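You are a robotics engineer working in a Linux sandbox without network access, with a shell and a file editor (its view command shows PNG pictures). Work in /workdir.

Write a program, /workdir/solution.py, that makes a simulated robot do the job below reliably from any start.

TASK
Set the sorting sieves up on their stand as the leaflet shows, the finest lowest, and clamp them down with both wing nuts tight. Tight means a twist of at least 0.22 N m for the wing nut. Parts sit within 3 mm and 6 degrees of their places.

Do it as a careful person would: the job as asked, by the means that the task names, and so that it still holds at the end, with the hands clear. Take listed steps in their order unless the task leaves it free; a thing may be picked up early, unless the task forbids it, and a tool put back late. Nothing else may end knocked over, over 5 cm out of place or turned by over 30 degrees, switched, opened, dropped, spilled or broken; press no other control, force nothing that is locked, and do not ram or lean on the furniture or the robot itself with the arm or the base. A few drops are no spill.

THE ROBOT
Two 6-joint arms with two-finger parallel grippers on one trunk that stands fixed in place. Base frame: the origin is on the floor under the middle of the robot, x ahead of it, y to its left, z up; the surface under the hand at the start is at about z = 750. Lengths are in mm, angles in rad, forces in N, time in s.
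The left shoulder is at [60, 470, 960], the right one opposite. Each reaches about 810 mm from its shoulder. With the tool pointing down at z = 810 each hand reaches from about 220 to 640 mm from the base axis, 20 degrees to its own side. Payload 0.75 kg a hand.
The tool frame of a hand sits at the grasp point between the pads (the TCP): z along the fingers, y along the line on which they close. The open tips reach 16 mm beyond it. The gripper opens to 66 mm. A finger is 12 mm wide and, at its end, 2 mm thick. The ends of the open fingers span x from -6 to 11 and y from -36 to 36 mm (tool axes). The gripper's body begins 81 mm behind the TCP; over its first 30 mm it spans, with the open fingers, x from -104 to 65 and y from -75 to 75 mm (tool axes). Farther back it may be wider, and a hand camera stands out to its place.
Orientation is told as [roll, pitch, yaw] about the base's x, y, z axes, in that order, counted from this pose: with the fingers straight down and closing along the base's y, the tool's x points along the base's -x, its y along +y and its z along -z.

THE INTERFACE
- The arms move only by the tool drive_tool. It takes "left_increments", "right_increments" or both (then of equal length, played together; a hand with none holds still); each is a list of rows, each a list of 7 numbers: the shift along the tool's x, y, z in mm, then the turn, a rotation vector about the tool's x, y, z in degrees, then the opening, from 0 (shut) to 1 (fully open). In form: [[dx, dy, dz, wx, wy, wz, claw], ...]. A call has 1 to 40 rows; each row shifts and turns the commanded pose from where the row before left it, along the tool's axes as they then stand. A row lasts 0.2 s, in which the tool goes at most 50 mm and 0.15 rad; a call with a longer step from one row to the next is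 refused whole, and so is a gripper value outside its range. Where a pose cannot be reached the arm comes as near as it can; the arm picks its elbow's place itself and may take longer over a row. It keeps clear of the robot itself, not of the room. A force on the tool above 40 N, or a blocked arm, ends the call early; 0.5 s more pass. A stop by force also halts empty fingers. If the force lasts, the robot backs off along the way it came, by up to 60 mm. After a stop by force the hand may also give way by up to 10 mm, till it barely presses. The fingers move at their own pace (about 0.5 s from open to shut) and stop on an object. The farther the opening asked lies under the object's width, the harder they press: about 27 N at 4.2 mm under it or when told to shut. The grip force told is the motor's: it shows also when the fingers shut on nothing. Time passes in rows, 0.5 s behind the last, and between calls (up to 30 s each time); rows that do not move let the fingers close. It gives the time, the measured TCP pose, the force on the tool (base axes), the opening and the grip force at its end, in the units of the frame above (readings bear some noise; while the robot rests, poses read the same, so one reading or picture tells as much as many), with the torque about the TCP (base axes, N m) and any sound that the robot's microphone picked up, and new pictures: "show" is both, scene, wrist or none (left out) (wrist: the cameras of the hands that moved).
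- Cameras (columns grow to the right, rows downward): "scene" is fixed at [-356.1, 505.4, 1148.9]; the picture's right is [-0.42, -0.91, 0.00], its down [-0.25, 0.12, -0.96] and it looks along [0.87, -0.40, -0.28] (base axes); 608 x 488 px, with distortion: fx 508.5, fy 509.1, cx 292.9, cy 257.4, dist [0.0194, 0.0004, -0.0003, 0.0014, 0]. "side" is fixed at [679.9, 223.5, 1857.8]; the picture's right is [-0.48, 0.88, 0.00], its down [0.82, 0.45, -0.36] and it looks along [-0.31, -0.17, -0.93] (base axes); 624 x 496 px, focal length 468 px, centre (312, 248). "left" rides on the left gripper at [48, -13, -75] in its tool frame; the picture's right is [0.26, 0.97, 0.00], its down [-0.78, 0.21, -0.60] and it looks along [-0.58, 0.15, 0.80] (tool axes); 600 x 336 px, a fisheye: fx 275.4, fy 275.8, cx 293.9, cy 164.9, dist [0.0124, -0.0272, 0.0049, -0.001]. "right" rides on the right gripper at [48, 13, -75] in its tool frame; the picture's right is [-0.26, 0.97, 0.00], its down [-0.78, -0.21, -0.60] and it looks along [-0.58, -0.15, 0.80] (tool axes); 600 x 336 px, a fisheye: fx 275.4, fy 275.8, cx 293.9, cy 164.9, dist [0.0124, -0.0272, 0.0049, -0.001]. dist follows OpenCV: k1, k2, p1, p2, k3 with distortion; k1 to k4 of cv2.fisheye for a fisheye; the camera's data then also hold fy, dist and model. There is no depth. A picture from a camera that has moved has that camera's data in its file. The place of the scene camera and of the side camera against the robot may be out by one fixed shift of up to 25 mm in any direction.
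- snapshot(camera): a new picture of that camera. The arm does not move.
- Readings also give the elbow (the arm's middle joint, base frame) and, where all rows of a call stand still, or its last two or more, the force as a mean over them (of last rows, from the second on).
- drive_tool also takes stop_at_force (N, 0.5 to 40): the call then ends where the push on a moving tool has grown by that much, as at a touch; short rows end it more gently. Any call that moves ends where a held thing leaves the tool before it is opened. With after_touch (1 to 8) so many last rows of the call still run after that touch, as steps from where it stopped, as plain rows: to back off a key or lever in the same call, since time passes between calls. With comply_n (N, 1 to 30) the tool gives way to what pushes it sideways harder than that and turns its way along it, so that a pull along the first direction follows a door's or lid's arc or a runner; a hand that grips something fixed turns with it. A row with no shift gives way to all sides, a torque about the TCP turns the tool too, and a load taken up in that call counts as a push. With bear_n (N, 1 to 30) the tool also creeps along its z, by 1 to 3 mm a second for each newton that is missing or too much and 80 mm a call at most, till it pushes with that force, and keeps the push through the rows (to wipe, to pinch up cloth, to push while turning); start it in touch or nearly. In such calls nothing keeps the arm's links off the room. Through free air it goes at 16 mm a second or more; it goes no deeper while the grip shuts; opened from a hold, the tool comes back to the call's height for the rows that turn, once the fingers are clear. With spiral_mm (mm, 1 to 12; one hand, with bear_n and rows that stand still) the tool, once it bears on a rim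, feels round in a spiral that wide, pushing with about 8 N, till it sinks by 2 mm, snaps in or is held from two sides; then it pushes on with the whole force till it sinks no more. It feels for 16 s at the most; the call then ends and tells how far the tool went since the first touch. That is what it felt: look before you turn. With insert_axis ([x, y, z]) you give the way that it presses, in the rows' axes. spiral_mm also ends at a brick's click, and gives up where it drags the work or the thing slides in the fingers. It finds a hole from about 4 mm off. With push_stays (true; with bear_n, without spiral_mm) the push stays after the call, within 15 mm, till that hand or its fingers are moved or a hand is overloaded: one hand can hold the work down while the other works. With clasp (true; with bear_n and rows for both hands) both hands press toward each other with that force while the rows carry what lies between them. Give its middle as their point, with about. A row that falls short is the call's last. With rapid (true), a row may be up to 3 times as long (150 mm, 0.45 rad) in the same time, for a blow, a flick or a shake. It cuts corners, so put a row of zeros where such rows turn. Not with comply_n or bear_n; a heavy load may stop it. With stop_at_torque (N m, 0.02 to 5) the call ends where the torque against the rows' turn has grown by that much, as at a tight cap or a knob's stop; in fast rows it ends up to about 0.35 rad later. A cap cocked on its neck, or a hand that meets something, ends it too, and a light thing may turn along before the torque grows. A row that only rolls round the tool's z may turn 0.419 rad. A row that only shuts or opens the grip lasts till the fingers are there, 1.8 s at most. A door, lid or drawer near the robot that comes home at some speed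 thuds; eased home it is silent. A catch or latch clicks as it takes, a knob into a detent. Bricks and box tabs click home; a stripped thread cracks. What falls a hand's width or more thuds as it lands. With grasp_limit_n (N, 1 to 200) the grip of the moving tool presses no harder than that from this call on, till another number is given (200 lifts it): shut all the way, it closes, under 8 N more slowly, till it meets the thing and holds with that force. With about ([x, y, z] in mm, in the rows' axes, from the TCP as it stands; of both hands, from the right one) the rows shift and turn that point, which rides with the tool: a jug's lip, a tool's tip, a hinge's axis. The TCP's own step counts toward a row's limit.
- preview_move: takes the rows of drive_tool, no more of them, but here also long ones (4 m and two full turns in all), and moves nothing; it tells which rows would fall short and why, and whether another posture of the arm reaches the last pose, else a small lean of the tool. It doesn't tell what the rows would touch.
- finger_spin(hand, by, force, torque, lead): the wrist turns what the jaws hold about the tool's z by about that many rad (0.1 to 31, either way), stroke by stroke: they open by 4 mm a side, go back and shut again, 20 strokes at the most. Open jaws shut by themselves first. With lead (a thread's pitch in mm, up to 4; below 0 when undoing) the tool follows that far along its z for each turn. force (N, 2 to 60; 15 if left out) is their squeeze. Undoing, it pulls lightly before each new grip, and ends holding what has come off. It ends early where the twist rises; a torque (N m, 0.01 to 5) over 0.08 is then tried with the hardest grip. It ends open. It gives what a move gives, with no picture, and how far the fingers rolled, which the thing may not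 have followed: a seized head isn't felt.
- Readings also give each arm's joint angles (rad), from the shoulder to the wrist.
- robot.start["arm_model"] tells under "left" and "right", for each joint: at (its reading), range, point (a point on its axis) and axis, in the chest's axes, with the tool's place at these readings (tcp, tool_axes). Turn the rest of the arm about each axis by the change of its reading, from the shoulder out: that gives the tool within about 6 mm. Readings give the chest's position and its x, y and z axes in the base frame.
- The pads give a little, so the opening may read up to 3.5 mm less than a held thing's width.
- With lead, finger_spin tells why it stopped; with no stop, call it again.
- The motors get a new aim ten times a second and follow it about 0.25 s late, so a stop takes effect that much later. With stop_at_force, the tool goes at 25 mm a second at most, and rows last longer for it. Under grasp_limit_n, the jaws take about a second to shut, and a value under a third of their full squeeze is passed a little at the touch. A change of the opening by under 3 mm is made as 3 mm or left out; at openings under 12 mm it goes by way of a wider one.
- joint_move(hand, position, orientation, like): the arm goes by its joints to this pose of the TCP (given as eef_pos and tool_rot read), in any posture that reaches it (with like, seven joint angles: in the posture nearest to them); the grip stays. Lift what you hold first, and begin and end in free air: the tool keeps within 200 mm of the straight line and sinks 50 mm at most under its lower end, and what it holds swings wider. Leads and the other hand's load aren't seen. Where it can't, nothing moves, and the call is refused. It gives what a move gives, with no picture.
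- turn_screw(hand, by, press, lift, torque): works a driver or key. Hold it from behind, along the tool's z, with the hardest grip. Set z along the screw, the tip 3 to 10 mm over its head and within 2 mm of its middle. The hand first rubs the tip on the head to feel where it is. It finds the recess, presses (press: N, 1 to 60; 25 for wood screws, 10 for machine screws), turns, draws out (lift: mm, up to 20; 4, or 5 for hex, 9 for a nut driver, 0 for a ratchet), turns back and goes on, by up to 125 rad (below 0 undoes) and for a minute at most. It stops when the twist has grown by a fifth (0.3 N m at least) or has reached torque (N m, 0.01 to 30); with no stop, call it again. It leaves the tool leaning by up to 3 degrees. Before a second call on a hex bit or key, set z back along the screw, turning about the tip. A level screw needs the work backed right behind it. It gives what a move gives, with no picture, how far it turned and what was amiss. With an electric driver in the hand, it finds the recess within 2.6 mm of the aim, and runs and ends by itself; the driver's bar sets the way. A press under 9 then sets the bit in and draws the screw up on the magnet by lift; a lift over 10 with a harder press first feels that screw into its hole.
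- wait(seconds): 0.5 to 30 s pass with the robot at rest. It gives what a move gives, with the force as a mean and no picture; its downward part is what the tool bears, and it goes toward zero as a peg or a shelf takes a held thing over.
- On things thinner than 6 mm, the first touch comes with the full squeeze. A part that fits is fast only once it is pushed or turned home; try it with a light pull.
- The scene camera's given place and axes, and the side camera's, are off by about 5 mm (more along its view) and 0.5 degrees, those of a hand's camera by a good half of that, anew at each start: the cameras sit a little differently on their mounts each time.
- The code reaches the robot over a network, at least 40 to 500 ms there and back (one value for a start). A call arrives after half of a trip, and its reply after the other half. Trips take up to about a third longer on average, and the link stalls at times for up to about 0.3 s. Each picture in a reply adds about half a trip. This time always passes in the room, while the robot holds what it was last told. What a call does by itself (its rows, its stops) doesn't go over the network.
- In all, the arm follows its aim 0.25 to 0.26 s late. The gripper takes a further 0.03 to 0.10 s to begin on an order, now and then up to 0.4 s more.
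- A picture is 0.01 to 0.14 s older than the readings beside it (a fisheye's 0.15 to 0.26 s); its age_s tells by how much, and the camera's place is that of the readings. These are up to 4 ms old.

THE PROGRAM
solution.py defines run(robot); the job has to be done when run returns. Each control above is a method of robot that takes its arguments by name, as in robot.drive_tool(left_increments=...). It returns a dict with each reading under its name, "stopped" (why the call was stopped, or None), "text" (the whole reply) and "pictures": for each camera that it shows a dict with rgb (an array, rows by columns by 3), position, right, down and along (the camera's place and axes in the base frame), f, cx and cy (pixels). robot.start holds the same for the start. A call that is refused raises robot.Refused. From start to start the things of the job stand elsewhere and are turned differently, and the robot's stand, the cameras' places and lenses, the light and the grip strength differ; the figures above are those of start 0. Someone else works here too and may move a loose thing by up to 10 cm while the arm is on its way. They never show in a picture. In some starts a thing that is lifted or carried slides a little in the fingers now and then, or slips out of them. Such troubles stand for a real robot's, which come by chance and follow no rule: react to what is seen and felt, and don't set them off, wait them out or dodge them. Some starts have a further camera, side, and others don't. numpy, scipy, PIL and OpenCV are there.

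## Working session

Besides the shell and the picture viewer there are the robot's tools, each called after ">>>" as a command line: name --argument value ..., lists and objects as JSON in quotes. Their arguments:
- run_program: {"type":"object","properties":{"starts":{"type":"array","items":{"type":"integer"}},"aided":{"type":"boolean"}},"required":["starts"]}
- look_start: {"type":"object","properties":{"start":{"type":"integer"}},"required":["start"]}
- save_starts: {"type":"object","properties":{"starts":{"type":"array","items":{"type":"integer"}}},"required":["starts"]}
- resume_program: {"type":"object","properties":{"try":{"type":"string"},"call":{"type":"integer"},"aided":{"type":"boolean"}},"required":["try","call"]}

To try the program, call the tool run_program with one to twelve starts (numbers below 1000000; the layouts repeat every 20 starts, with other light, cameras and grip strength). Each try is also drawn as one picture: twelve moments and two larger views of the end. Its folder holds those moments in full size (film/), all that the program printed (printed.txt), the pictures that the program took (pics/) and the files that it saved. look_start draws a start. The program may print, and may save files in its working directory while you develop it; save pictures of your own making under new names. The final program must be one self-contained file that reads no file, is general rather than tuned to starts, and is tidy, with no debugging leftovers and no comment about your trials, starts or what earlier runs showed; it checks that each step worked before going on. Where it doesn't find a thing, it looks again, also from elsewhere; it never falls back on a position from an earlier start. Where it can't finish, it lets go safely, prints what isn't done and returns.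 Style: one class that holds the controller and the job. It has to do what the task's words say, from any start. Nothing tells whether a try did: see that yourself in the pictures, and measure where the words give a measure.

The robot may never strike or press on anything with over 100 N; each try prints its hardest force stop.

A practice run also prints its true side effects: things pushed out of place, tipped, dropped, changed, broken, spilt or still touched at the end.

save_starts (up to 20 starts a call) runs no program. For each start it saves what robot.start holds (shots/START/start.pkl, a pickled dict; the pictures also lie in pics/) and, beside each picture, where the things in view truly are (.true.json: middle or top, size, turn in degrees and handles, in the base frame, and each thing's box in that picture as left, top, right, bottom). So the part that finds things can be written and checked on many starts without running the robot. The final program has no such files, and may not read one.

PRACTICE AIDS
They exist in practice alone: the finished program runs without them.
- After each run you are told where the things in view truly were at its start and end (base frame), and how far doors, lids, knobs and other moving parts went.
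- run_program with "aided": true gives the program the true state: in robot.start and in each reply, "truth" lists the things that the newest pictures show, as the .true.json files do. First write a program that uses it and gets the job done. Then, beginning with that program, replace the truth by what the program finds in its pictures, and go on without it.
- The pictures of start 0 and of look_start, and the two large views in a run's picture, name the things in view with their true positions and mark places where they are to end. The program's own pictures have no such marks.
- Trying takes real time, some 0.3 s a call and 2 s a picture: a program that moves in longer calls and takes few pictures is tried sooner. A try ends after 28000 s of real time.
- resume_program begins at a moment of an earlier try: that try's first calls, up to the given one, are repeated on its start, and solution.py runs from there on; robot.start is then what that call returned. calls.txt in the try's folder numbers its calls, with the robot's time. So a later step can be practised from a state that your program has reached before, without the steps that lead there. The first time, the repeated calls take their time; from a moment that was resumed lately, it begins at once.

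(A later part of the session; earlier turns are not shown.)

>>> run_program --starts '[300,302,303,305,307,309,310,311,313,315,317,319]'

```text
start 300: the program ran to its end; ended at 1294 s after 713 calls; force stops 0; side effects: none; picture: runs/044_start300/film.png
truly, at the start (base frame, mm): catch pan middle [480.0, -275.0, 776.0], turned -90.0 degrees; fine sieve middle [511.0, 133.0, 776.0], turned 83.0 degrees; medium sieve middle [366.0, -195.0, 776.0], turned -34.0 degrees; coarse sieve middle [373.0, 135.0, 776.0], turned 36.0 degrees; sieve lid middle [302.0, 296.0, 773.0], turned 116.0 degrees; clamp yoke middle [360.0, -20.0, 764.0], turned -90.0 degrees; wing nut middle [475.0, -138.0, 766.0], turned -56.0 degrees; wing nut middle [332.0, -308.0, 766.0], turned -174.0 degrees; sieve board middle [425.0, -20.0, 754.0], turned -90.0 degrees; sieve stand middle [475.0, -20.0, 838.0], turned -90.0 degrees; cord lock barrel middle [595.0, 61.0, 758.0], turned 119.0 degrees; cord lock barrel middle [602.0, 87.0, 758.0], turned -33.0 degrees; cord lock barrel middle [606.0, 147.0, 758.0], turned 106.0 degrees; cord lock plunger middle [578.0, 232.0, 754.0], turned 30.0 degrees; sieve leaflet middle [565.0, -490.0, 883.0], turned -165.0 degrees; cord lock barrel middle [615.0, 108.0, 758.0], turned 82.0 degrees
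truly, at the end (base frame, mm): catch pan middle [476.0, -19.0, 789.0], turned -48.0 degrees; fine sieve middle [476.0, -20.0, 817.0], turned 165.0 degrees; medium sieve middle [475.0, -19.0, 845.0], turned 55.0 degrees; coarse sieve middle [475.0, -19.0, 873.0], turned 108.0 degrees; sieve lid middle [475.0, -18.0, 899.0], turned -92.0 degrees; clamp yoke middle [475.0, -19.0, 899.0], turned -90.0 degrees; wing nut middle [475.0, -77.0, 913.0], turned 124.0 degrees; wing nut middle [475.0, 39.0, 913.0], turned -65.0 degrees; cord lock barrel middle [536.0, 352.0, 758.0], turned -149.0 degrees; sieve leaflet middle [565.0, -490.0, 883.0], turned -165.0 degrees; cord lock plunger middle [573.0, 335.0, 754.0], turned -53.0 degrees; cord lock barrel middle [576.0, 351.0, 758.0], turned 106.0 degrees; cord lock plunger middle [578.0, 311.0, 754.0], turned -29.0 degrees; cord lock barrel middle [583.0, 281.0, 758.0], turned 144.0 degrees; cord lock plunger middle [585.0, 301.0, 754.0], turned -143.0 degrees; cord lock barrel middle [593.0, 332.0, 758.0], turned -18.0 degrees
Done: the sieves are stacked, and the wing nuts hold 0.46 N m after 6.2 turns and 0.37 N m after 6.0 turns.

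start 302: the program ran to its end; ended at 1915 s after 943 calls; force stops 0; side effects: none; picture: runs/044_start302/film.png
truly, at the start (base frame, mm): catch pan middle [480.0, -275.0, 776.0], turned -90.0 degrees; fine sieve middle [327.0, 209.0, 776.0], turned 41.0 degrees; medium sieve middle [303.0, -253.0, 775.0], turned 99.0 degrees; coarse sieve middle [488.0, 184.0, 776.0], turned -44.0 degrees; sieve lid middle [311.0, 321.0, 771.0], turned 7.0 degrees; clamp yoke middle [341.0, -19.0, 764.0], turned -132.0 degrees; wing nut middle [498.0, -176.0, 766.0], turned 37.0 degrees; wing nut middle [405.0, -264.0, 766.0], turned 65.0 degrees; sieve board middle [425.0, -20.0, 754.0], turned -90.0 degrees; sieve stand middle [475.0, -20.0, 838.0], turned -90.0 degrees; cord lock barrel middle [595.0, 61.0, 758.0], turned 119.0 degrees; cord lock barrel middle [602.0, 87.0, 758.0], turned -33.0 degrees; cord lock barrel middle [606.0, 147.0, 758.0], turned 106.0 degrees; cord lock barrel middle [608.0, 45.0, 758.0], turned 121.0 degrees; cord lock plunger middle [585.0, 214.0, 754.0], turned 94.0 degrees; cord lock plunger middle [578.0, 232.0, 754.0], turned 30.0 degrees
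truly, at the end (base frame, mm): catch pan middle [461.0, -19.0, 789.0], turned -49.0 degrees; fine sieve middle [461.0, -20.0, 817.0], turned -49.0 degrees; medium sieve middle [461.0, -20.0, 845.0], turned -162.0 degrees; coarse sieve middle [462.0, -20.0, 873.0], turned -20.0 degrees; sieve lid middle [462.0, -19.0, 899.0], turned 73.0 degrees; clamp yoke middle [461.0, -19.0, 899.0], turned -94.0 degrees; wing nut middle [464.0, 40.0, 913.0], turned -170.0 degrees; wing nut middle [456.0, -76.0, 913.0], turned -170.0 degrees; cord lock barrel middle [536.0, 352.0, 758.0], turned -149.0 degrees; sieve leaflet middle [565.0, -490.0, 883.0], turned -165.0 degrees; cord lock barrel middle [576.0, 351.0, 758.0], turned 106.0 degrees; cord lock barrel middle [583.0, 281.0, 758.0], turned 144.0 degrees; cord lock barrel middle [593.0, 332.0, 758.0], turned -18.0 degrees; cord lock plunger middle [578.0, 232.0, 754.0], turned 30.0 degrees; cord lock barrel middle [604.0, 283.0, 758.0], turned -47.0 degrees; cord lock plunger middle [585.0, 214.0, 754.0], turned 94.0 degrees
Setback: the sieve lid is no longer where it was.
Done: the sieves are stacked, and the wing nuts hold 0.51 N m after 6.3 turns and 0.36 N m after 6.0 turns.

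start 303: the program ran to its end; ended at 1766 s after 680 calls; force stops 0; side effects: sv nut1 on the floor; picture: runs/044_start303/film.png
truly, at the start (base frame, mm): catch pan middle [498.0, -208.0, 776.0], turned -14.0 degrees; fine sieve middle [458.0, 177.0, 776.0], turned -107.0 degrees; medium sieve middle [373.0, -112.0, 776.0], turned 143.0 degrees; coarse sieve middle [574.0, 248.0, 776.0], turned -173.0 degrees; sieve lid middle [393.0, 316.0, 774.0], turned 155.0 degrees; clamp yoke middle [410.0, 30.0, 764.0], turned -90.0 degrees; wing nut middle [451.0, -101.0, 766.0], turned 97.0 degrees; wing nut middle [364.0, 36.0, 766.0], turned 85.0 degrees; sieve board middle [475.0, 30.0, 754.0], turned -90.0 degrees; sieve stand middle [525.0, 30.0, 838.0], turned -90.0 degrees; cord lock plunger middle [627.0, 112.0, 754.0], turned -98.0 degrees; cord lock plunger middle [633.0, 170.0, 754.0], turned 10.0 degrees; cord lock plunger middle [635.0, 125.0, 754.0], turned -100.0 degrees; cord lock plunger middle [636.0, 146.0, 754.0], turned 163.0 degrees; cord lock plunger middle [634.0, 192.0, 754.0], turned -132.0 degrees; cord lock plunger middle [635.0, 96.0, 754.0], turned -74.0 degrees
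truly, at the end (base frame, mm): catch pan middle [526.0, 30.0, 789.0], turned 45.0 degrees; fine sieve middle [525.0, 30.0, 817.0], turned -19.0 degrees; medium sieve middle [526.0, 29.0, 844.0], turned -155.0 degrees; coarse sieve middle [525.0, 29.0, 872.0], turned -159.0 degrees; sieve lid middle [525.0, 29.0, 898.0], turned -115.0 degrees; clamp yoke middle [526.0, 29.0, 898.0], turned -90.0 degrees; wing nut middle [525.0, -28.0, 919.0], turned 136.0 degrees; wing nut middle [594.0, 200.0, 7.0], turned 123.0 degrees; sieve leaflet middle [615.0, -440.0, 883.0], turned -165.0 degrees; cord lock barrel middle [586.0, 402.0, 758.0], turned -149.0 degrees; cord lock plunger middle [623.0, 385.0, 754.0], turned -53.0 degrees; cord lock plunger middle [628.0, 361.0, 754.0], turned -29.0 degrees; cord lock barrel middle [626.0, 401.0, 758.0], turned 106.0 degrees; cord lock barrel middle [633.0, 331.0, 758.0], turned 144.0 degrees; cord lock plunger middle [628.0, 282.0, 754.0], turned 30.0 degrees; cord lock plunger middle [634.0, 300.0, 754.0], turned 64.0 degrees
truly, parts that move: tall cupboard left door turns from 0 (shut) to 100 (open) degrees: 0 at the start, 0 to 0 on the way, 0 at the end
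Setback: the wing nut has not stayed where it was put.
Setback: the left arm was stopped: stopped in row 4 (left hand): the held thing left the tool; the commanded pose is now the measured one.
Setback: the wing nut is not to be found.
Setback: the wing nut is not to be found.
Setback: the wing nut is not to be found.
Setback: the wing nut is not to be found.
Setback: the wing nut is not to be found.
Setback: the wing nut is not to be found.
Setback: the wing nut is not to be found.
Setback: no way to take the wing nut.
Not done: the wing nut is not on the stand, the clamp is not tight.

start 305: the program ran to its end; ended at 1847 s after 874 calls; force stops 0; side effects: none; picture: runs/044_start305/film.png
truly, at the start (base frame, mm): catch pan middle [475.0, -261.0, 776.0], turned 177.0 degrees; fine sieve middle [320.0, 109.0, 776.0], turned -121.0 degrees; medium sieve middle [357.0, -227.0, 776.0], turned -134.0 degrees; coarse sieve middle [480.0, 185.0, 776.0], turned -15.0 degrees; sieve lid middle [345.0, 233.0, 774.0], turned -117.0 degrees; clamp yoke middle [360.0, -70.0, 764.0], turned -90.0 degrees; wing nut middle [488.0, 82.0, 766.0], turned -126.0 degrees; wing nut middle [384.0, -349.0, 766.0], turned -84.0 degrees; sieve board middle [425.0, -70.0, 754.0], turned -90.0 degrees; sieve stand middle [475.0, -70.0, 838.0], turned -90.0 degrees; cord lock plunger middle [578.0, 182.0, 754.0], turned 30.0 degrees; cord lock plunger middle [584.0, 92.0, 754.0], turned -132.0 degrees; cord lock plunger middle [585.0, 164.0, 754.0], turned 94.0 degrees; cord lock plunger middle [583.0, 70.0, 754.0], turned 10.0 degrees; cord lock plunger middle [584.0, 200.0, 754.0], turned 64.0 degrees; cord lock plunger middle [592.0, 124.0, 754.0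], turned -69.0 degrees
truly, at the end (base frame, mm): catch pan middle [460.0, -73.0, 789.0], turned 134.0 degrees; fine sieve middle [461.0, -73.0, 817.0], turned 153.0 degrees; medium sieve middle [461.0, -73.0, 845.0], turned 173.0 degrees; coarse sieve middle [461.0, -73.0, 873.0], turned 31.0 degrees; sieve lid middle [460.0, -74.0, 899.0], turned 7.0 degrees; clamp yoke middle [460.0, -73.0, 899.0], turned -88.0 degrees; wing nut middle [457.0, -15.0, 913.0], turned 30.0 degrees; wing nut middle [462.0, -131.0, 913.0], turned -107.0 degrees; cord lock barrel middle [536.0, 302.0, 758.0], turned -149.0 degrees; cord lock barrel middle [576.0, 301.0, 758.0], turned 106.0 degrees; sieve leaflet middle [565.0, -540.0, 883.0], turned -165.0 degrees; cord lock plunger middle [573.0, 285.0, 754.0], turned -53.0 degrees; cord lock plunger middle [578.0, 261.0, 754.0], turned -29.0 degrees; cord lock barrel middle [593.0, 282.0, 758.0], turned -18.0 degrees; sieve stand middle [460.0, -73.0, 838.0], turned -88.0 degrees; sieve board middle [427.0, -70.0, 754.0], turned -90.0 degrees
Setback: the medium sieve is no longer where it was.
Done: the sieves are stacked, and the wing nuts hold 0.40 N m after 6.2 turns and 0.36 N m after 6.0 turns.

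start 307: the program ran to its end; ended at 1761 s after 943 calls; force stops 0; side effects: none; picture: runs/044_start307/film.png
truly, at the start (base frame, mm): catch pan middle [530.0, -325.0, 776.0], turned -90.0 degrees; fine sieve middle [361.0, 103.0, 776.0], turned 23.0 degrees; medium sieve middle [403.0, -228.0, 776.0], turned 103.0 degrees; coarse sieve middle [545.0, 140.0, 776.0], turned -117.0 degrees; sieve lid middle [408.0, 254.0, 774.0], turned -60.0 degrees; clamp yoke middle [368.0, -37.0, 764.0], turned 95.0 degrees; wing nut middle [552.0, -234.0, 766.0], turned 87.0 degrees; wing nut middle [443.0, -80.0, 766.0], turned -30.0 degrees; sieve board middle [475.0, -70.0, 754.0], turned -90.0 degrees; sieve stand middle [525.0, -70.0, 838.0], turned -90.0 degrees
truly, at the end (base frame, mm): catch pan middle [509.0, -73.0, 789.0], turned -133.0 degrees; fine sieve middle [511.0, -74.0, 817.0], turned -23.0 degrees; medium sieve middle [511.0, -75.0, 845.0], turned -3.0 degrees; coarse sieve middle [511.0, -76.0, 873.0], turned -86.0 degrees; sieve lid middle [510.0, -76.0, 899.0], turned 165.0 degrees; clamp yoke middle [510.0, -75.0, 899.0], turned 90.0 degrees; wing nut middle [510.0, -132.0, 913.0], turned 56.0 degrees; wing nut middle [509.0, -16.0, 913.0], turned 122.0 degrees; cord lock barrel middle [586.0, 302.0, 758.0], turned -149.0 degrees; sieve stand middle [510.0, -74.0, 838.0], turned -90.0 degrees; cord lock barrel middle [626.0, 301.0, 758.0], turned 106.0 degrees; sieve board middle [488.0, -68.0, 754.0], turned -90.0 degrees; sieve leaflet middle [630.0, -539.0, 883.0], turned -165.0 degrees; cord lock barrel middle [643.0, 282.0, 758.0], turned -18.0 degrees; cord lock barrel middle [633.0, 231.0, 758.0], turned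 144.0 degrees; cord lock barrel middle [654.0, 233.0, 758.0], turned -47.0 degrees
Setback: the catch pan is no longer where it was.
Done: the sieves are stacked, and the wing nuts hold 0.57 N m after 6.2 turns and 0.35 N m after 6.0 turns.

start 309: the program ran to its end; ended at 1434 s after 769 calls; force stops 0; side effects: none; picture: runs/044_start309/film.png
truly, at the start (base frame, mm): catch pan middle [480.0, -275.0, 776.0], turned -90.0 degrees; fine sieve middle [355.0, 128.0, 776.0], turned -65.0 degrees; medium sieve middle [352.0, -169.0, 776.0], turned 30.0 degrees; coarse sieve middle [491.0, 239.0, 776.0], turned -60.0 degrees; sieve lid middle [353.0, 319.0, 771.0], turned 22.0 degrees; clamp yoke middle [360.0, -20.0, 764.0], turned -90.0 degrees; wing nut middle [461.0, 130.0, 766.0], turned -132.0 degrees; wing nut middle [378.0, -310.0, 766.0], turned -107.0 degrees; sieve board middle [425.0, -20.0, 754.0], turned -90.0 degrees; sieve stand middle [475.0, -20.0, 838.0], turned -90.0 degrees; cord lock plunger middle [577.0, 62.0, 754.0], turned -98.0 degrees; cord lock plunger middle [583.0, 120.0, 754.0], turned 10.0 degrees; cord lock plunger middle [585.0, 75.0, 754.0], turned -100.0 degrees; cord lock plunger middle [586.0, 96.0, 754.0], turned 163.0 degrees; cord lock plunger middle [584.0, 142.0, 754.0], turned -132.0 degrees; cord lock plunger middle [585.0, 46.0, 754.0], turned -74.0 degrees
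truly, at the end (base frame, mm): catch pan middle [476.0, -20.0, 789.0], turned -47.0 degrees; fine sieve middle [475.0, -20.0, 817.0], turned 56.0 degrees; medium sieve middle [475.0, -20.0, 845.0], turned -87.0 degrees; coarse sieve middle [475.0, -20.0, 873.0], turned -31.0 degrees; sieve lid middle [475.0, -20.0, 899.0], turned 157.0 degrees; clamp yoke middle [474.0, -20.0, 899.0], turned -90.0 degrees; wing nut middle [475.0, 39.0, 913.0], turned -50.0 degrees; wing nut middle [475.0, -77.0, 913.0], turned -54.0 degrees; cord lock barrel middle [536.0, 352.0, 758.0], turned -149.0 degrees; sieve leaflet middle [565.0, -490.0, 883.0], turned -165.0 degrees; cord lock plunger middle [573.0, 335.0, 754.0], turned -53.0 degrees; cord lock barrel middle [576.0, 351.0, 758.0], turned 106.0 degrees; cord lock plunger middle [578.0, 311.0, 754.0], turned -29.0 degrees; cord lock barrel middle [583.0, 281.0, 758.0], turned 144.0 degrees; cord lock plunger middle [585.0, 301.0, 754.0], turned -143.0 degrees; cord lock barrel middle [593.0, 332.0, 758.0], turned -18.0 degrees
Done: the sieves are stacked, and the wing nuts hold 0.40 N m after 6.2 turns and 0.37 N m after 6.0 turns.

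start 310: the program ran to its end; ended at 1685 s after 886 calls; force stops 0; side effects: none; picture: runs/044_start310/film.png
truly, at the start (base frame, mm): catch pan middle [530.0, -225.0, 776.0], turned -90.0 degrees; fine sieve middle [352.0, 247.0, 775.0], turned 62.0 degrees; medium sieve middle [395.0, -135.0, 776.0], turned -109.0 degrees; coarse sieve middle [467.0, 284.0, 776.0], turned 7.0 degrees; sieve lid middle [353.0, 361.0, 772.0], turned -107.0 degrees; clamp yoke middle [410.0, 30.0, 764.0], turned -90.0 degrees; wing nut middle [518.0, 194.0, 766.0], turned -25.0 degrees; wing nut middle [386.0, -216.0, 766.0], turned 61.0 degrees; sieve board middle [475.0, 30.0, 754.0], turned -90.0 degrees; cord lock barrel middle [586.0, 402.0, 758.0], turned -149.0 degrees; cord lock plunger middle [628.0, 283.0, 754.0], turned 30.0 degrees; sieve stand middle [525.0, 30.0, 838.0], turned -90.0 degrees; cord lock plunger middle [634.0, 300.0, 754.0], turned 64.0 degrees; cord lock barrel middle [633.0, 331.0, 758.0], turned 144.0 degrees; cord lock plunger middle [635.0, 264.0, 754.0], turned 94.0 degrees; cord lock plunger middle [638.0, 313.0, 754.0], turned 143.0 degrees
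truly, at the end (base frame, mm): catch pan middle [513.0, 30.0, 789.0], turned -29.0 degrees; fine sieve middle [513.0, 30.0, 817.0], turned -119.0 degrees; medium sieve middle [513.0, 31.0, 845.0], turned 145.0 degrees; coarse sieve middle [514.0, 31.0, 873.0], turned 68.0 degrees; sieve lid middle [514.0, 31.0, 899.0], turned 75.0 degrees; clamp yoke middle [513.0, 32.0, 899.0], turned -92.0 degrees; wing nut middle [514.0, 89.0, 913.0], turned 35.0 degrees; wing nut middle [512.0, -27.0, 913.0], turned -112.0 degrees; sieve leaflet middle [615.0, -440.0, 883.0], turned -165.0 degrees; cord lock barrel middle [586.0, 402.0, 758.0], turned -149.0 degrees; cord lock plunger middle [623.0, 385.0, 754.0], turned -53.0 degrees; cord lock plunger middle [628.0, 361.0, 754.0], turned -29.0 degrees; cord lock barrel middle [633.0, 331.0, 758.0], turned 144.0 degrees; cord lock barrel middle [626.0, 401.0, 758.0], turned 106.0 degrees; cord lock plunger middle [628.0, 283.0, 754.0], turned 30.0 degrees; cord lock plunger middle [634.0, 300.0, 754.0], turned 64.0 degrees
Done: the sieves are stacked, and the wing nuts hold 0.50 N m after 6.2 turns and 0.37 N m after 6.0 turns.

start 311: the program ran to its end; ended at 1694 s after 886 calls; force stops 0; side effects: none; picture: runs/044_start311/film.png
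truly, at the start (base frame, mm): catch pan middle [480.0, -275.0, 776.0], turned -90.0 degrees; fine sieve middle [312.0, 131.0, 776.0], turned 152.0 degrees; medium sieve middle [364.0, -170.0, 776.0], turned -44.0 degrees; coarse sieve middle [534.0, 205.0, 776.0], turned 177.0 degrees; sieve lid middle [318.0, 307.0, 773.0], turned -25.0 degrees; clamp yoke middle [360.0, -20.0, 764.0], turned -90.0 degrees; wing nut middle [456.0, 103.0, 766.0], turned -130.0 degrees; wing nut middle [320.0, -308.0, 766.0], turned -59.0 degrees; sieve board middle [425.0, -20.0, 754.0], turned -90.0 degrees; sieve stand middle [475.0, -20.0, 838.0], turned -90.0 degrees; cord lock barrel middle [595.0, 61.0, 758.0], turned 119.0 degrees; cord lock barrel middle [602.0, 87.0, 758.0], turned -33.0 degrees; cord lock barrel middle [606.0, 147.0, 758.0], turned 106.0 degrees; cord lock barrel middle [612.0, 175.0, 758.0], turned 134.0 degrees; cord lock barrel middle [615.0, 108.0, 758.0], turned 82.0 degrees; cord lock barrel middle [617.0, 128.0, 758.0], turned 81.0 degrees
truly, at the end (base frame, mm): catch pan middle [473.0, -21.0, 789.0], turned -45.0 degrees; fine sieve middle [474.0, -21.0, 817.0], turned -83.0 degrees; medium sieve middle [474.0, -21.0, 845.0], turned -134.0 degrees; coarse sieve middle [475.0, -21.0, 873.0], turned -169.0 degrees; sieve lid middle [474.0, -21.0, 899.0], turned 115.0 degrees; clamp yoke middle [474.0, -20.0, 899.0], turned -90.0 degrees; wing nut middle [474.0, 38.0, 913.0], turned -52.0 degrees; wing nut middle [474.0, -78.0, 913.0], turned 126.0 degrees; cord lock barrel middle [536.0, 352.0, 758.0], turned -149.0 degrees; sieve leaflet middle [565.0, -490.0, 883.0], turned -165.0 degrees; cord lock barrel middle [576.0, 351.0, 758.0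], turned 106.0 degrees; cord lock barrel middle [583.0, 281.0, 758.0], turned 144.0 degrees; cord lock plunger middle [585.0, 301.0, 754.0], turned -143.0 degrees; cord lock barrel middle [593.0, 332.0, 758.0], turned -18.0 degrees; cord lock plunger middle [584.0, 250.0, 754.0], turned 64.0 degrees; cord lock plunger middle [588.0, 263.0, 754.0], turned 143.0 degrees
Setback: the right arm was stopped: stopped in row 6 (right hand): the held thing left the tool; the commanded pose is now the measured one.
Setback: the wing nut has not stayed where it was put.
Done: the sieves are stacked, and the wing nuts hold 0.44 N m after 6.2 turns and 0.34 N m after 6.0 turns.

start 313: the program ran to its end; ended at 1657 s after 772 calls; force stops 0; side effects: none; picture: runs/044_start313/film.png
truly, at the start (base frame, mm): catch pan middle [430.0, -375.0, 776.0], turned -90.0 degrees; fine sieve middle [300.0, 34.0, 776.0], turned 176.0 degrees; medium sieve middle [325.0, -270.0, 776.0], turned -40.0 degrees; coarse sieve middle [430.0, 135.0, 776.0], turned -15.0 degrees; sieve lid middle [315.0, 205.0, 773.0], turned -175.0 degrees; clamp yoke middle [310.0, -120.0, 764.0], turned -90.0 degrees; wing nut middle [435.0, -260.0, 768.0], turned -90.0 degrees; wing nut middle [280.0, -399.0, 766.0], turned 74.0 degrees; sieve stand middle [425.0, -120.0, 838.0], turned -90.0 degrees; sieve board middle [375.0, -120.0, 754.0], turned -90.0 degrees; cord lock plunger middle [533.0, 21.0, 754.0], turned 10.0 degrees; cord lock plunger middle [527.0, -38.0, 754.0], turned -98.0 degrees; cord lock plunger middle [536.0, -4.0, 754.0], turned 163.0 degrees; cord lock plunger middle [535.0, -25.0, 754.0], turned -100.0 degrees; cord lock plunger middle [534.0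, 42.0, 754.0], turned -132.0 degrees; cord lock plunger middle [535.0, -54.0, 754.0], turned -74.0 degrees
truly, at the end (base frame, mm): catch pan middle [423.0, -118.0, 789.0], turned -135.0 degrees; fine sieve middle [424.0, -118.0, 817.0], turned 100.0 degrees; medium sieve middle [424.0, -118.0, 845.0], turned 156.0 degrees; coarse sieve middle [424.0, -118.0, 873.0], turned 43.0 degrees; sieve lid middle [424.0, -118.0, 899.0], turned 22.0 degrees; clamp yoke middle [424.0, -117.0, 899.0], turned 89.0 degrees; wing nut middle [423.0, -176.0, 913.0], turned -48.0 degrees; wing nut middle [424.0, -60.0, 913.0], turned -14.0 degrees; cord lock barrel middle [486.0, 252.0, 758.0], turned -149.0 degrees; sieve board middle [374.0, -119.0, 754.0], turned -90.0 degrees; sieve stand middle [423.0, -118.0, 838.0], turned -91.0 degrees; cord lock barrel middle [526.0, 251.0, 758.0], turned 106.0 degrees; cord lock plunger middle [523.0, 235.0, 754.0], turned -53.0 degrees; cord lock plunger middle [528.0, 211.0, 754.0], turned -29.0 degrees; cord lock barrel middle [543.0, 232.0, 758.0], turned -18.0 degrees; spring dish middle [579.0, 344.0, 769.0], turned -90.0 degrees
truly, parts that move: tall cupboard left door turns from 0 (shut) to 100 (open) degrees: 0 at the start, 0 to 0 on the way, 0 at the end
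Setback: the right arm was stopped: stopped in row 28 (right hand): the held thing left the tool; the commanded pose is now the measured one.
Done: the sieves are stacked, and the wing nuts hold 0.67 N m after 6.2 turns and 0.35 N m after 6.0 turns.

start 315: the program ran to its end; ended at 1649 s after 757 calls; force stops 0; side effects: none; picture: runs/044_start315/film.png
truly, at the start (base frame, mm): catch pan middle [480.0, -275.0, 776.0], turned -90.0 degrees; fine sieve middle [366.0, 136.0, 776.0], turned 113.0 degrees; medium sieve middle [303.0, -260.0, 775.0], turned -62.0 degrees; coarse sieve middle [520.0, 179.0, 776.0], turned -145.0 degrees; sieve lid middle [318.0, 326.0, 770.0], turned -78.0 degrees; clamp yoke middle [338.0, -67.0, 764.0], turned -92.0 degrees; wing nut middle [452.0, -138.0, 766.0], turned -10.0 degrees; wing nut middle [389.0, -269.0, 766.0], turned -7.0 degrees; sieve board middle [425.0, -20.0, 754.0], turned -90.0 degrees; sieve stand middle [475.0, -20.0, 838.0], turned -90.0 degrees; sieve leaflet middle [565.0, -490.0, 883.0], turned -165.0 degrees; cord lock plunger middle [577.0, 62.0, 754.0], turned -98.0 degrees; cord lock plunger middle [583.0, 120.0, 754.0], turned 10.0 degrees; cord lock plunger middle [585.0, 75.0, 754.0], turned -100.0 degrees; cord lock plunger middle [586.0, 96.0, 754.0], turned 163.0 degrees; cord lock plunger middle [584.0, 142.0, 754.0], turned -132.0 degrees
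truly, at the end (base frame, mm): catch pan middle [474.0, -20.0, 789.0], turned -47.0 degrees; fine sieve middle [473.0, -21.0, 817.0], turned -143.0 degrees; medium sieve middle [474.0, -22.0, 845.0], turned 40.0 degrees; coarse sieve middle [474.0, -21.0, 873.0], turned -115.0 degrees; sieve lid middle [474.0, -20.0, 899.0], turned 58.0 degrees; clamp yoke middle [474.0, -19.0, 899.0], turned -90.0 degrees; wing nut middle [473.0, -78.0, 913.0], turned 83.0 degrees; wing nut middle [474.0, 38.0, 913.0], turned -55.0 degrees; cord lock barrel middle [536.0, 352.0, 758.0], turned -149.0 degrees; sieve leaflet middle [565.0, -490.0, 883.0], turned -165.0 degrees; cord lock plunger middle [573.0, 335.0, 754.0], turned -53.0 degrees; cord lock barrel middle [576.0, 351.0, 758.0], turned 106.0 degrees; cord lock plunger middle [578.0, 311.0, 754.0], turned -29.0 degrees; cord lock barrel middle [583.0, 281.0, 758.0], turned 144.0 degrees; cord lock plunger middle [585.0, 301.0, 754.0], turned -143.0 degrees; cord lock barrel middle [593.0, 332.0, 758.0], turned -18.0 degrees
Done: the sieves are stacked, and the wing nuts hold 0.34 N m after 6.2 turns and 0.34 N m after 6.0 turns.

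start 317: the program ran to its end; ended at 1750 s after 1045 calls; force stops 0; side effects: none; picture: runs/044_start317/film.png
truly, at the start (base frame, mm): catch pan middle [480.0, -325.0, 776.0], turned -90.0 degrees; fine sieve middle [449.0, 80.0, 776.0], turned 84.0 degrees; medium sieve middle [386.0, -255.0, 776.0], turned -4.0 degrees; coarse sieve middle [500.0, 187.0, 776.0], turned 168.0 degrees; sieve lid middle [346.0, 223.0, 774.0], turned 25.0 degrees; clamp yoke middle [360.0, -70.0, 764.0], turned -90.0 degrees; wing nut middle [498.0, -196.0, 766.0], turned -68.0 degrees; wing nut middle [332.0, -351.0, 766.0], turned 155.0 degrees; sieve board middle [425.0, -70.0, 754.0], turned -90.0 degrees; sieve stand middle [475.0, -70.0, 838.0], turned -90.0 degrees; cord lock barrel middle [595.0, 11.0, 758.0], turned 119.0 degrees; cord lock barrel middle [602.0, 37.0, 758.0], turned -33.0 degrees; cord lock barrel middle [608.0, -5.0, 758.0], turned 121.0 degrees; cord lock barrel middle [616.0, 19.0, 758.0], turned 16.0 degrees; cord lock barrel middle [606.0, 97.0, 758.0], turned 106.0 degrees; cord lock barrel middle [615.0, 58.0, 758.0], turned 82.0 degrees
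truly, at the end (base frame, mm): catch pan middle [462.0, -70.0, 789.0], turned -152.0 degrees; fine sieve middle [462.0, -71.0, 817.0], turned 40.0 degrees; medium sieve middle [463.0, -71.0, 845.0], turned 160.0 degrees; coarse sieve middle [463.0, -72.0, 873.0], turned -167.0 degrees; sieve lid middle [462.0, -72.0, 899.0], turned 144.0 degrees; clamp yoke middle [461.0, -71.0, 899.0], turned -91.0 degrees; wing nut middle [462.0, -13.0, 913.0], turned -52.0 degrees; wing nut middle [460.0, -129.0, 913.0], turned -111.0 degrees; cord lock barrel middle [536.0, 302.0, 758.0], turned -149.0 degrees; cord lock barrel middle [576.0, 301.0, 758.0], turned 106.0 degrees; sieve leaflet middle [565.0, -540.0, 883.0], turned -165.0 degrees; sieve board middle [424.0, -69.0, 754.0], turned -90.0 degrees; cord lock barrel middle [593.0, 282.0, 758.0], turned -18.0 degrees; sieve stand middle [461.0, -71.0, 838.0], turned -91.0 degrees; cord lock barrel middle [583.0, 231.0, 758.0], turned 144.0 degrees; cord lock barrel middle [613.0, 269.0, 758.0], turned -20.0 degrees
A wing nut binds after 6.1 turns.
Done: the sieves are stacked, and the wing nuts hold 0.43 N m after 6.2 turns and 0.37 N m after 6.0 turns.

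start 319: the program ran to its end; ended at 1398 s after 741 calls; force stops 0; side effects: none; picture: runs/044_start319/film.png
truly, at the start (base frame, mm): catch pan middle [480.0, -275.0, 776.0], turned -90.0 degrees; fine sieve middle [375.0, 125.0, 776.0], turned -65.0 degrees; medium sieve middle [335.0, -161.0, 776.0], turned 87.0 degrees; coarse sieve middle [480.0, 235.0, 776.0], turned -15.0 degrees; sieve lid middle [329.0, 253.0, 774.0], turned 100.0 degrees; clamp yoke middle [360.0, -20.0, 764.0], turned -90.0 degrees; wing nut middle [485.0, -160.0, 768.0], turned -90.0 degrees; wing nut middle [393.0, -245.0, 766.0], turned 58.0 degrees; sieve board middle [425.0, -20.0, 754.0], turned -90.0 degrees; sieve stand middle [475.0, -20.0, 838.0], turned -90.0 degrees; cord lock plunger middle [586.0, 96.0, 754.0], turned 163.0 degrees; cord lock plunger middle [585.0, 46.0, 754.0], turned -74.0 degrees; cord lock plunger middle [583.0, 120.0, 754.0], turned 10.0 degrees; cord lock barrel middle [595.0, 61.0, 758.0], turned 119.0 degrees; cord lock plunger middle [584.0, 142.0, 754.0], turned -132.0 degrees; cord lock barrel middle [602.0, 87.0, 758.0], turned -33.0 degrees
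truly, at the end (base frame, mm): catch pan middle [475.0, -19.0, 789.0], turned -46.0 degrees; fine sieve middle [475.0, -19.0, 817.0], turned 41.0 degrees; medium sieve middle [475.0, -19.0, 845.0], turned -79.0 degrees; coarse sieve middle [474.0, -19.0, 873.0], turned 29.0 degrees; sieve lid middle [475.0, -19.0, 899.0], turned -80.0 degrees; clamp yoke middle [474.0, -19.0, 899.0], turned -89.0 degrees; wing nut middle [474.0, -77.0, 913.0], turned -53.0 degrees; wing nut middle [474.0, 39.0, 913.0], turned -67.0 degrees; cord lock barrel middle [536.0, 352.0, 758.0], turned -149.0 degrees; sieve leaflet middle [565.0, -490.0, 883.0], turned -165.0 degrees; cord lock plunger middle [573.0, 335.0, 754.0], turned -53.0 degrees; cord lock barrel middle [576.0, 351.0, 758.0], turned 106.0 degrees; cord lock plunger middle [578.0, 311.0, 754.0], turned -29.0 degrees; cord lock barrel middle [583.0, 281.0, 758.0], turned 144.0 degrees; cord lock plunger middle [585.0, 301.0, 754.0], turned -143.0 degrees; cord lock barrel middle [593.0, 332.0, 758.0], turned -18.0 degrees
Done: the sieves are stacked, and the wing nuts hold 0.64 N m after 6.1 turns and 0.35 N m after 6.0 turns.
```

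```bash
cd /workdir; cmp solution.py tmp/solution_044.py; ls runs/044_start303 runs/044_start303/film; ls runs/044_start303/pics | wc -l; cat runs/044_start303/printed.txt; grep -n -i "stopped\|left the" runs/044_start303/calls.txt | head -20; head -5 runs/044_start303/calls.txt | cut -c1-300
```

```text
runs/044_start303:
calls.txt
film
film.png
pics
printed.txt
solution.py

runs/044_start303/film:
00_0s.png
01_40s.png
02_114s.png
03_172s.png
04_274s.png
05_388s.png
06_615s.png
07_854s.png
08_1080s.png
09_1266s.png
10_1576s.png
11_1766s.png
590
Setback: the wing nut has not stayed where it was put.
Setback: the left arm was stopped: stopped in row 4 (left hand): the held thing left the tool; the commanded pose is now the measured one.
Setback: the wing nut is not to be found.
Setback: the wing nut is not to be found.
Setback: the wing nut is not to be found.
Setback: the wing nut is not to be found.
Setback: the wing nut is not to be found.
Setback: the wing nut is not to be found.
Setback: the wing nut is not to be found.
Setback: no way to take the wing nut.
Not done: the wing nut is not on the stand, the clamp is not tight.
1 0.9 s joint_move
2 1.7 s joint_move
3 3.8 s drive_tool
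4 5.8 s drive_tool
5 6.0 s snapshot
```

View /workdir/runs/044_start303/film.png

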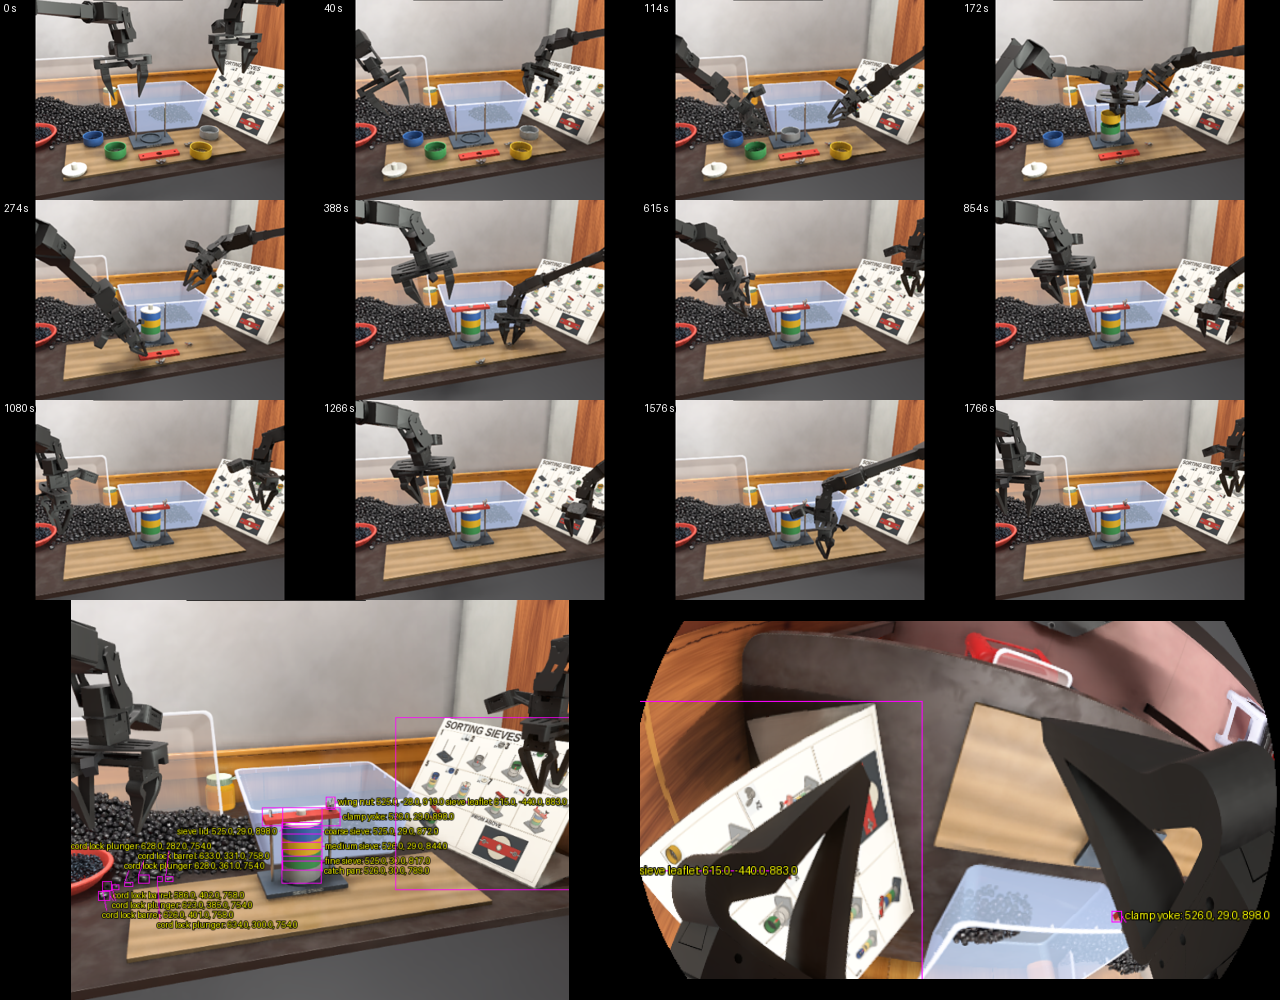

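```bash
cd /workdir; cat src/i_job.py; sed -n 40,154p src/e_plan.py
```

```text
    # ------------------------------------------------------------ fetching a part

    def confirm(self, hand, part, doubt):
        """Look whether a part still rests where it was, and just where."""
        before = part.T
        fit = fit_pose(part, doubt_at_rest(part, doubt), [(self.look(hand), part)], self.things, 2)
        if fit.share < 0.4:
            part.T = before
            raise Setback(f'the {part.name} is no longer where it was')

    def check_grip(self, hand, part):
        arm = self.arms[hand]
        if arm.opening < 0.6 or abs(arm.opening - arm.width) > 5:
            raise Setback(f'the {hand} hand has no hold of the {part.name}')

    def pick(self, part, move):
        hand, arm, part.T = move.hand, self.arms[move.hand], move.start
        arm.claw, arm.width = 1.0, move.width
        self.travel(hand, backed_off(part.T @ move.grasp))
        self.confirm(hand, part, 3)
        arm.claw = OPENING[part.kind] / FULL_OPENING
        self.glide(hand, backed_off(part.T @ move.grasp, 9 if part.kind == 'nut' else 22), 15)
        self.confirm(hand, part, 1)
        T = part.T @ move.grasp
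        self.settle(hand, backed_off(T, 5), slack=(1.2, 1.5, 0.04), tries=2)
        for heights in ([2.5, 1, 0, 0], [0, 0], [-1, -1]):
            if self.steer(hand, pose(p=FINGERTIP), T @ pose(p=FINGERTIP), heights, learn=False) < 1.8:
                break
        self.fingers(hand, 0, grasp_limit_n=10 if part.kind == 'nut' and is_lying(part.T) else 200)
        self.check_grip(hand, part)
        arm.held, arm.grip, arm.taken_at = part, inverse(self.tool(hand)) @ part.T, T
        arm.grip[1, 3] = inverse(move.grasp)[1, 3]
        self.glide(hand, shifted(T, 32 * Z), 15)
        self.check_grip(hand, part)

    def let_go(self, hand, opening):
        """Take the load off the arm, open the fingers and draw them back."""
        arm = self.arms[hand]
        self.follow(hand, [arm.q], learn=False)
        if arm.held:
            arm.held.T, arm.held = self.tool(hand) @ arm.grip, None
        self.fingers(hand, opening)
        self.draw_back(hand)

    def release(self, hand):
        self.let_go(hand, OPENING[self.arms[hand].held.kind])

    def draw_back(self, hand):
        ways = [backed_off(self.tool(hand), distance) for distance in (APPROACH, 30, 15)]
        self.glide(hand, next((T for T in ways if joint_room(self.joints_for(hand, T)) > 0), ways[-1]))

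    def clear_hands(self):
        """Put back what a hand still holds, and draw both hands away from the things."""
        for hand, arm in self.arms.items():
            if arm.held and arm.opening > 0.6:
                if norm((self.tool(hand) - arm.taken_at)[:2, 3]) > 15:
                    self.steer(hand, arm.grip, self.tool(hand) @ arm.grip, np.arange(2, arm.held.mouth + 10, 3))
                    self.travel(hand, shifted(arm.taken_at, 25 * Z))
                self.glide(hand, shifted(arm.taken_at, 1.5 * Z), 10)
                self.release(hand)
            arm.held = None
            if clearance(self.arm_extent(hand, arm.q), self.room_extent()) < 8:
                self.let_go(hand, max(arm.opening + 10, arm.claw * FULL_OPENING) if arm.opening > 0.6 else 0)

    def set_down(self, hand, T):
        """Put the held part on the board, with the tool turned as at T and over it."""
        arm = self.arms[hand]
        self.travel(hand, shifted(T, 25 * Z))
        self.measure(hand, [hand], 2.5)
        T = shifted(T, (BOARD_TOP - lowest(arm.held.pieces, T @ arm.grip)) * Z)
        self.glide(hand, shifted(T, 6 * Z), 15)
        self.steer(hand, arm.grip, T @ arm.grip, [3, 1, -0.5, -1], learn=False)
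        self.release(hand)

    # ------------------------------------------------------------ putting a part in its place

    def refit(self, part, doubt, views):
        """Fit a part that may be tilted to the views, and then the views and the part together."""
        prior, doubt = part.T, doubt_in_hand(part, doubt)
        fit = fit_pose(part, doubt, [(view, part) for view in views], self.things, 3)
        refine_poses([part] + views, [prior] + [view.T for view in views], block_diag(doubt, *[spread(1, 0.004)] * len(views)),
                     list(itertools.product(views, [self.board, self.stand, part])), self.things)
        return fit

    def measure(self, hand, watchers, doubt):
        """See with these hands' cameras how the held part sits in the fingers."""
        arm = self.arms[hand]
        part = arm.held
        self.check_grip(hand, part)
        part.T = prior = self.tool(hand) @ arm.grip
        views = [self.look(one) for one in watchers]
        for wider in (doubt, 8):
            part.T = prior
            fit = self.refit(part, wider, views)
            if fit.share > 0.5:
                break
        if fit.share < 0.3:
            raise Setback(f'the {part.name} is not to be seen in the hand')
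        arm.grip = inverse(self.tool(hand)) @ part.T

    def steer(self, hand, grip, T, heights, learn=True):
        """Bring a frame of the hand to these heights over T; gives the height that it got to.

        The waist and the elbow, which stick and slip, stay still."""
        arm, nimble = self.arms[hand], [1, 3, 4, 5]
        here = self.tool(hand) @ grip
        keyed = arm.held and arm.held.kind == 'yoke'
        scale = 1 / np.array([0.3, 0.3, 0.3, 0.03, 0.03, 0.005 if keyed else 0.1])
        J = jacobian(hand, arm.q, here[:3, 3])[:, nimble] * scale[:, None]
        path = np.tile(arm.q, (len(heights), 1))
        for q, height in zip(path, heights):
            q[nimble] += np.linalg.lstsq(J, gap(here, shifted(T, height * Z)) * scale, rcond=None)[0]
        self.follow(hand, list(path), learn=learn)
        return gap(T, self.tool(hand) @ grip)[2]

    def insert(self, hand, goal, post):
        """Lower the held part into its seat; where it lands on the rim, lift it and aim off against the miss."""
        arm, mouth, lead = self.arms[hand], self.arms[hand].held.mouth, np.zeros(3)
        entry = shifted(goal, self.stand.T[:3, :3] @ self.stack_offset) if arm.held.kind in ROUND else goal
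        self.travel(hand, shifted(goal, (mouth + 12) * Z) @ inverse(arm.grip))
        if norm(gap(self.tool(OTHER[hand]), post)[:3]) > 20:
            self.travel(OTHER[hand], post)
        self.measure(hand, HANDS, 3.5)
        self.check_stand(self.arms[OTHER[hand]].view)
        self.glide(hand, shifted(entry, (mouth + 6) * Z) @ inverse(arm.grip))
        for attempt in range(14):
            if attempt % 2 == 0:
                self.measure(hand, HANDS, 1.2)
                if standing_proud(arm.held, arm.held.T) > 1.1:
                    self.glide(hand, shifted(entry, (mouth + 8) * Z) @ inverse(arm.grip))
            self.steer(hand, arm.grip, entry, mouth + np.array([6, 6, 4, 2.5, 2.5]))
            height = self.steer(hand, arm.grip, shifted(entry, lead), mouth + np.arange(1.5, -4, -1), learn=False)
            lead[:2] = np.clip(lead[:2] - gap(entry, self.tool(hand) @ arm.grip)[:2] / 2, -1.5, 1.5)
            if height < mouth - 2:
                height = self.steer(hand, arm.grip, goal, np.linspace(mouth - 4, -1.5, 3 + int(mouth / 4)), learn=False)
                self.measure(hand, HANDS, 1.5)
                if standing_proud(arm.held, goal) < arm.held.slack:
                    return self.release(hand)
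            self.steer(hand, arm.grip, entry, np.linspace(height + 2, mouth + 6, 3 + int(mouth / 4)))
        raise Setback(f'the {arm.held.name} does not go into its place')

    def seats(self, part):
        """The poses in which a part may go onto the stand, each with how little it is liked."""
        sides = [side for side in (-1, 1) if side not in self.nuts] if part.kind == 'nut' else [0]
        return [(T, 0.0) for side in sides for T in turned_about(
            self.stand.T @ pose(p=(0, side * ROD_OFFSET, part.height)), 2 if part.kind == 'yoke' else 24)]

    def accept(self, part, goal, watcher):
        """Check that a part has stayed in its seat, and count it to the stand from now on."""
        seat = inverse(self.stand.T) @ goal
        views = [self.look(watcher, drift=2), self.look(OTHER[watcher])]
        part.T = self.stand.T @ seat
        fit = self.refit(part, 2, views)
        local = inverse(self.stand.T) @ part.T
        offset = (local[:3, 3] - seat[:3, 3]) * [1, 1, 0]
        if fit.share < 0.4 or norm(offset) > 2.8 or standing_proud(part, self.stand.T @ seat) > 2.2:
            raise Setback(f'the {part.name} does not sit in its place')
        if part.kind == 'nut':
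            part.side = int(np.sign(seat[1, 3]))
            part.turned, part.pushed, part.tight_at = 0.0, 0.0, math.inf
            part.twist, part.rise, part.drags = 0.0, [], [0.1]
            self.nuts[part.side] = part
        else:
            self.stack_offset = offset
            seated = upright(seat[:3, 3] + offset, heading(local[:3, 0]))
            self.stand.pieces = self.stand.pieces + [moved(piece, seated) for piece in part.pieces]
            self.forget(part)

    def advance(self, part):
        """Take a part one move nearer to its seat; tells whether it is there."""
        move = None if is_lying(part.T) else self.best_move(part, self.seats(part))
        if not move:
            move = self.relay_move(part)
            self.pick(part, move)
            self.set_down(move.hand, move.goal @ move.grasp)
            if part.kind == 'nut' and belief(self.find_nut(part, carry(part.T, NUT_MIDDLE), [self.look(move.hand)])) < LIKELY:
                raise Setback('the wing nut has not stayed where it was put')
            return False
        watcher, T = OTHER[move.hand], move.goal @ move.grasp
        post = self.best_post(watcher, part, move.goal, [T, backed_off(T), move.start @ move.grasp])
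        self.arms[watcher].claw = 1.0
        self.travel(watcher, post)
        self.look(watcher)
        self.pick(part, move)
        self.insert(move.hand, move.goal, post)
        self.accept(part, move.goal, watcher)
        return True

    def install(self, part):
        if part.kind == 'nut':
            self.seek_nut(part)
        if not any(thing is part for thing in self.things):
            raise Setback(f'the {part.name} is not to be found')
        if not any(self.advance(part) for _ in range(5)):
            raise Setback(f'no way to bring the {part.name} to the stand')
        return tips_at(point - 4.5 * math.tanh(3 * R[:, 0] @ down) * R[:, 0], R)

    down, ground = -T[2, :3], lowest(NUT, T)
    across = unit(down * [0, 1, 1])
    low_tip = WING_TIP * [1.12 * np.sign(down[0]), 1, 1]
    past_tips = WING_TIP[2] * Z + min(5.0, 0.5 + carry(T, low_tip)[2] - ground) * across
    under_hub = 6 * Z + (carry(T, 6 * Z)[2] - ground) * down
    for lean, flip in itertools.product(np.arange(-180, 180, 7.5) * DEG, (0, math.pi)):
        R = hand_axes(90 * DEG, lean) @ turn(flip * Z)
        if R[:, 2] @ across > 0.65:
            for share, dislike in ((0.5, 0), (0.75, 2), (1.0, 6))[:3 if abs(down[0]) > 0.15 else 1]:
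                levelled = pose(turn(share * np.cross(across, down)), low_tip) @ shifted(corner_at(past_tips, R), -low_tip)
                yield levelled, dislike + (R[:, 0] @ down) ** 2, 34.0
        for skew in np.arange(-60, 61, 15) * DEG if abs(lean) < 50 * DEG else ():
            R = T[:3, :3].T @ hand_axes(heading(T[:3, 2]) + 90 * DEG + flip + skew, lean)
            yield corner_at(under_hub, R), 1 + 20 * down[2] ** 2 + lean ** 2 + 8 * skew ** 2, 14.3


def grasps(part):
    """Tool poses, in a part's own frame, that hold it, with how little each is liked and the width held."""
    if part.kind == 'nut' and is_lying(part.T):
        yield from lying_grasps(part.T)
        return
    for lean in np.arange(-50, 51, 10) * DEG:
        R = hand_axes(90 * DEG if part.kind in ('yoke', 'nut') else 0.0, lean)
        if part.kind == 'sieve':
            for side in (-1, 1):
                point = (9 * math.sin(lean), side * (SIEVE_RADIUS - 1.5), SIEVE_HEIGHT - 15 * math.cos(lean))
                yield tips_at(point, R), lean ** 2, 2.5
        elif part.kind == 'lid':
            yield tips_at(20 * Z + 4 * R[:, 2], R), lean ** 2, 2 * KNOB_RADIUS
        elif part.kind == 'yoke' and is_lying(part.T):
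            for T in turned_about(pose(turn(np.sign(part.T[2, 0]) * 90 * DEG * Y), YOKE_HEIGHT / 2 * Z), 2):
                yield T @ tips_at(4 * Z, R), lean ** 2, YOKE_HEIGHT
        elif part.kind == 'yoke':
            for along in (-45, -30, 0, 30, 45):
                yield tips_at((0, along, 1.5 + 5 * abs(math.sin(lean))), R), lean ** 2 + (along / 50) ** 2, 2 * YOKE_HALF[0]
        else:
            yield tips_at(WING_TIP[2] * Z + 6 * R[:, 2], R), lean ** 2, 34.0
            yield pose(turn(90 * DEG * Z)) @ tips_at(6.5 * Z + 4 * R[:, 2], R), 8 + lean ** 2, 2 * HUB_RADIUS


def turned_about(T, count=24):
    """T turned about its own z in so many even steps."""
    return [T @ upright((0, 0, 0), 2 * math.pi * k / count) for k in range(count)]


def alike(part):
    """The poses that a part may as well be taken to have."""
    return turned_about(part.T, 24 if part.kind in ROUND else 1 if is_lying(part.T) else 2)


def parking_poses(part, spot, R):
    """Poses in which a part touches the board at a spot, tilted as by R and turned every way."""
    return [resting(part.pieces, turn(yaw * Z) @ R, spot, BOARD_TOP) for yaw in np.arange(0, 360, 20) * DEG]


def backed_off(T, distance=APPROACH):
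    """The tool pose from which T is approached: back along the fingers and up."""
    return shifted(T, distance * unit(Z - T[:3, 2]))


def within_reach(hand, T):
    return norm(T[:3, 3] - WRIST_TO_TCP * T[:3, 2] - SHOULDER[hand]) < UPPER_ARM + FOREARM + 25


def strain(q):
    """How awkward a posture is: without end outside the joints' ranges, great near their ends."""
    if joint_room(q) < 0:
        return math.inf
    return float(np.exp(-np.minimum(q - JOINT_LOW, JOINT_HIGH - q) / [0.1, 0.1, 0.35, 0.2, 0.2, 0.1]).sum())


def stride(a, b):
    """The length of a move between two postures, in mm of the hand's way or their like in turning."""
    return norm((b - a) * [500, 500, 400, 280, 280, 280])


def stopovers(hand, q):
    """The posture q, and others that have the hand higher or nearer to the robot."""
    T = tool_pose(hand, q)
    inward = compass(heading(SHOULDER[hand] - T[:3, 3]))
    shifts = itertools.product((0, 50, 110, 175), (0, 50, 100), (0, 90))
    others = [joints_at(hand, shifted(T, up * Z - back * X + near * inward)) for up, back, near in shifts][1:]
    return [q] + [other for other in others if joint_room(other) > 0]


def paced(postures, free):
    """One posture for each row along a way through these; the arm strays with its speed, so it slows down near things."""
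    steps = np.vstack([np.linspace(a, b, 1 + int(stride(a, b) / 15), endpoint=False)
                       for a, b in zip(postures, postures[1:])] + postures[-1:])
    marks = np.cumsum([0] + [1e-6 + stride(a, b) * FULL_PACE / np.clip(1.2 * free((a + b) / 2), 10, FULL_PACE)
                             for a, b in zip(steps, steps[1:])])
    at = eased(marks[-1], FULL_PACE) * marks[-1]
    return list(np.stack([np.interp(at, marks, joint) for joint in steps.T], 1))


def doubt_at_rest(thing, shift):
    """The covariance of a resting thing's pose."""
    doubt = spread((shift, shift, 0.3), (0.005, 0.005, 1e-4 if thing.kind in ROUND else 0.08))
    if thing.kind == 'nut':
        return doubt + spread(0, (0, 0, 0.1), thing.T[:3, :3])
    return doubt + doubt_in_hand(thing, 1.0) if norm(thing.T[:2, 2]) > 0.03 else doubt


def doubt_in_hand(part, shift):
    return spread(shift, np.array([1, 1, 0.01 if part.kind in ROUND else 1]) * shift / 35, part.T[:3, :3])


def standing_proud(part, seat):
    """How far the highest point of a part's foot stands over its seat."""
    radius = max(norm(corner[:2]) for corner in part.pieces[0].corners)
    return part.T[2, 3] - seat[2, 3] + min(radius, SIEVE_RADIUS) * norm(part.T[:2, 2])
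```

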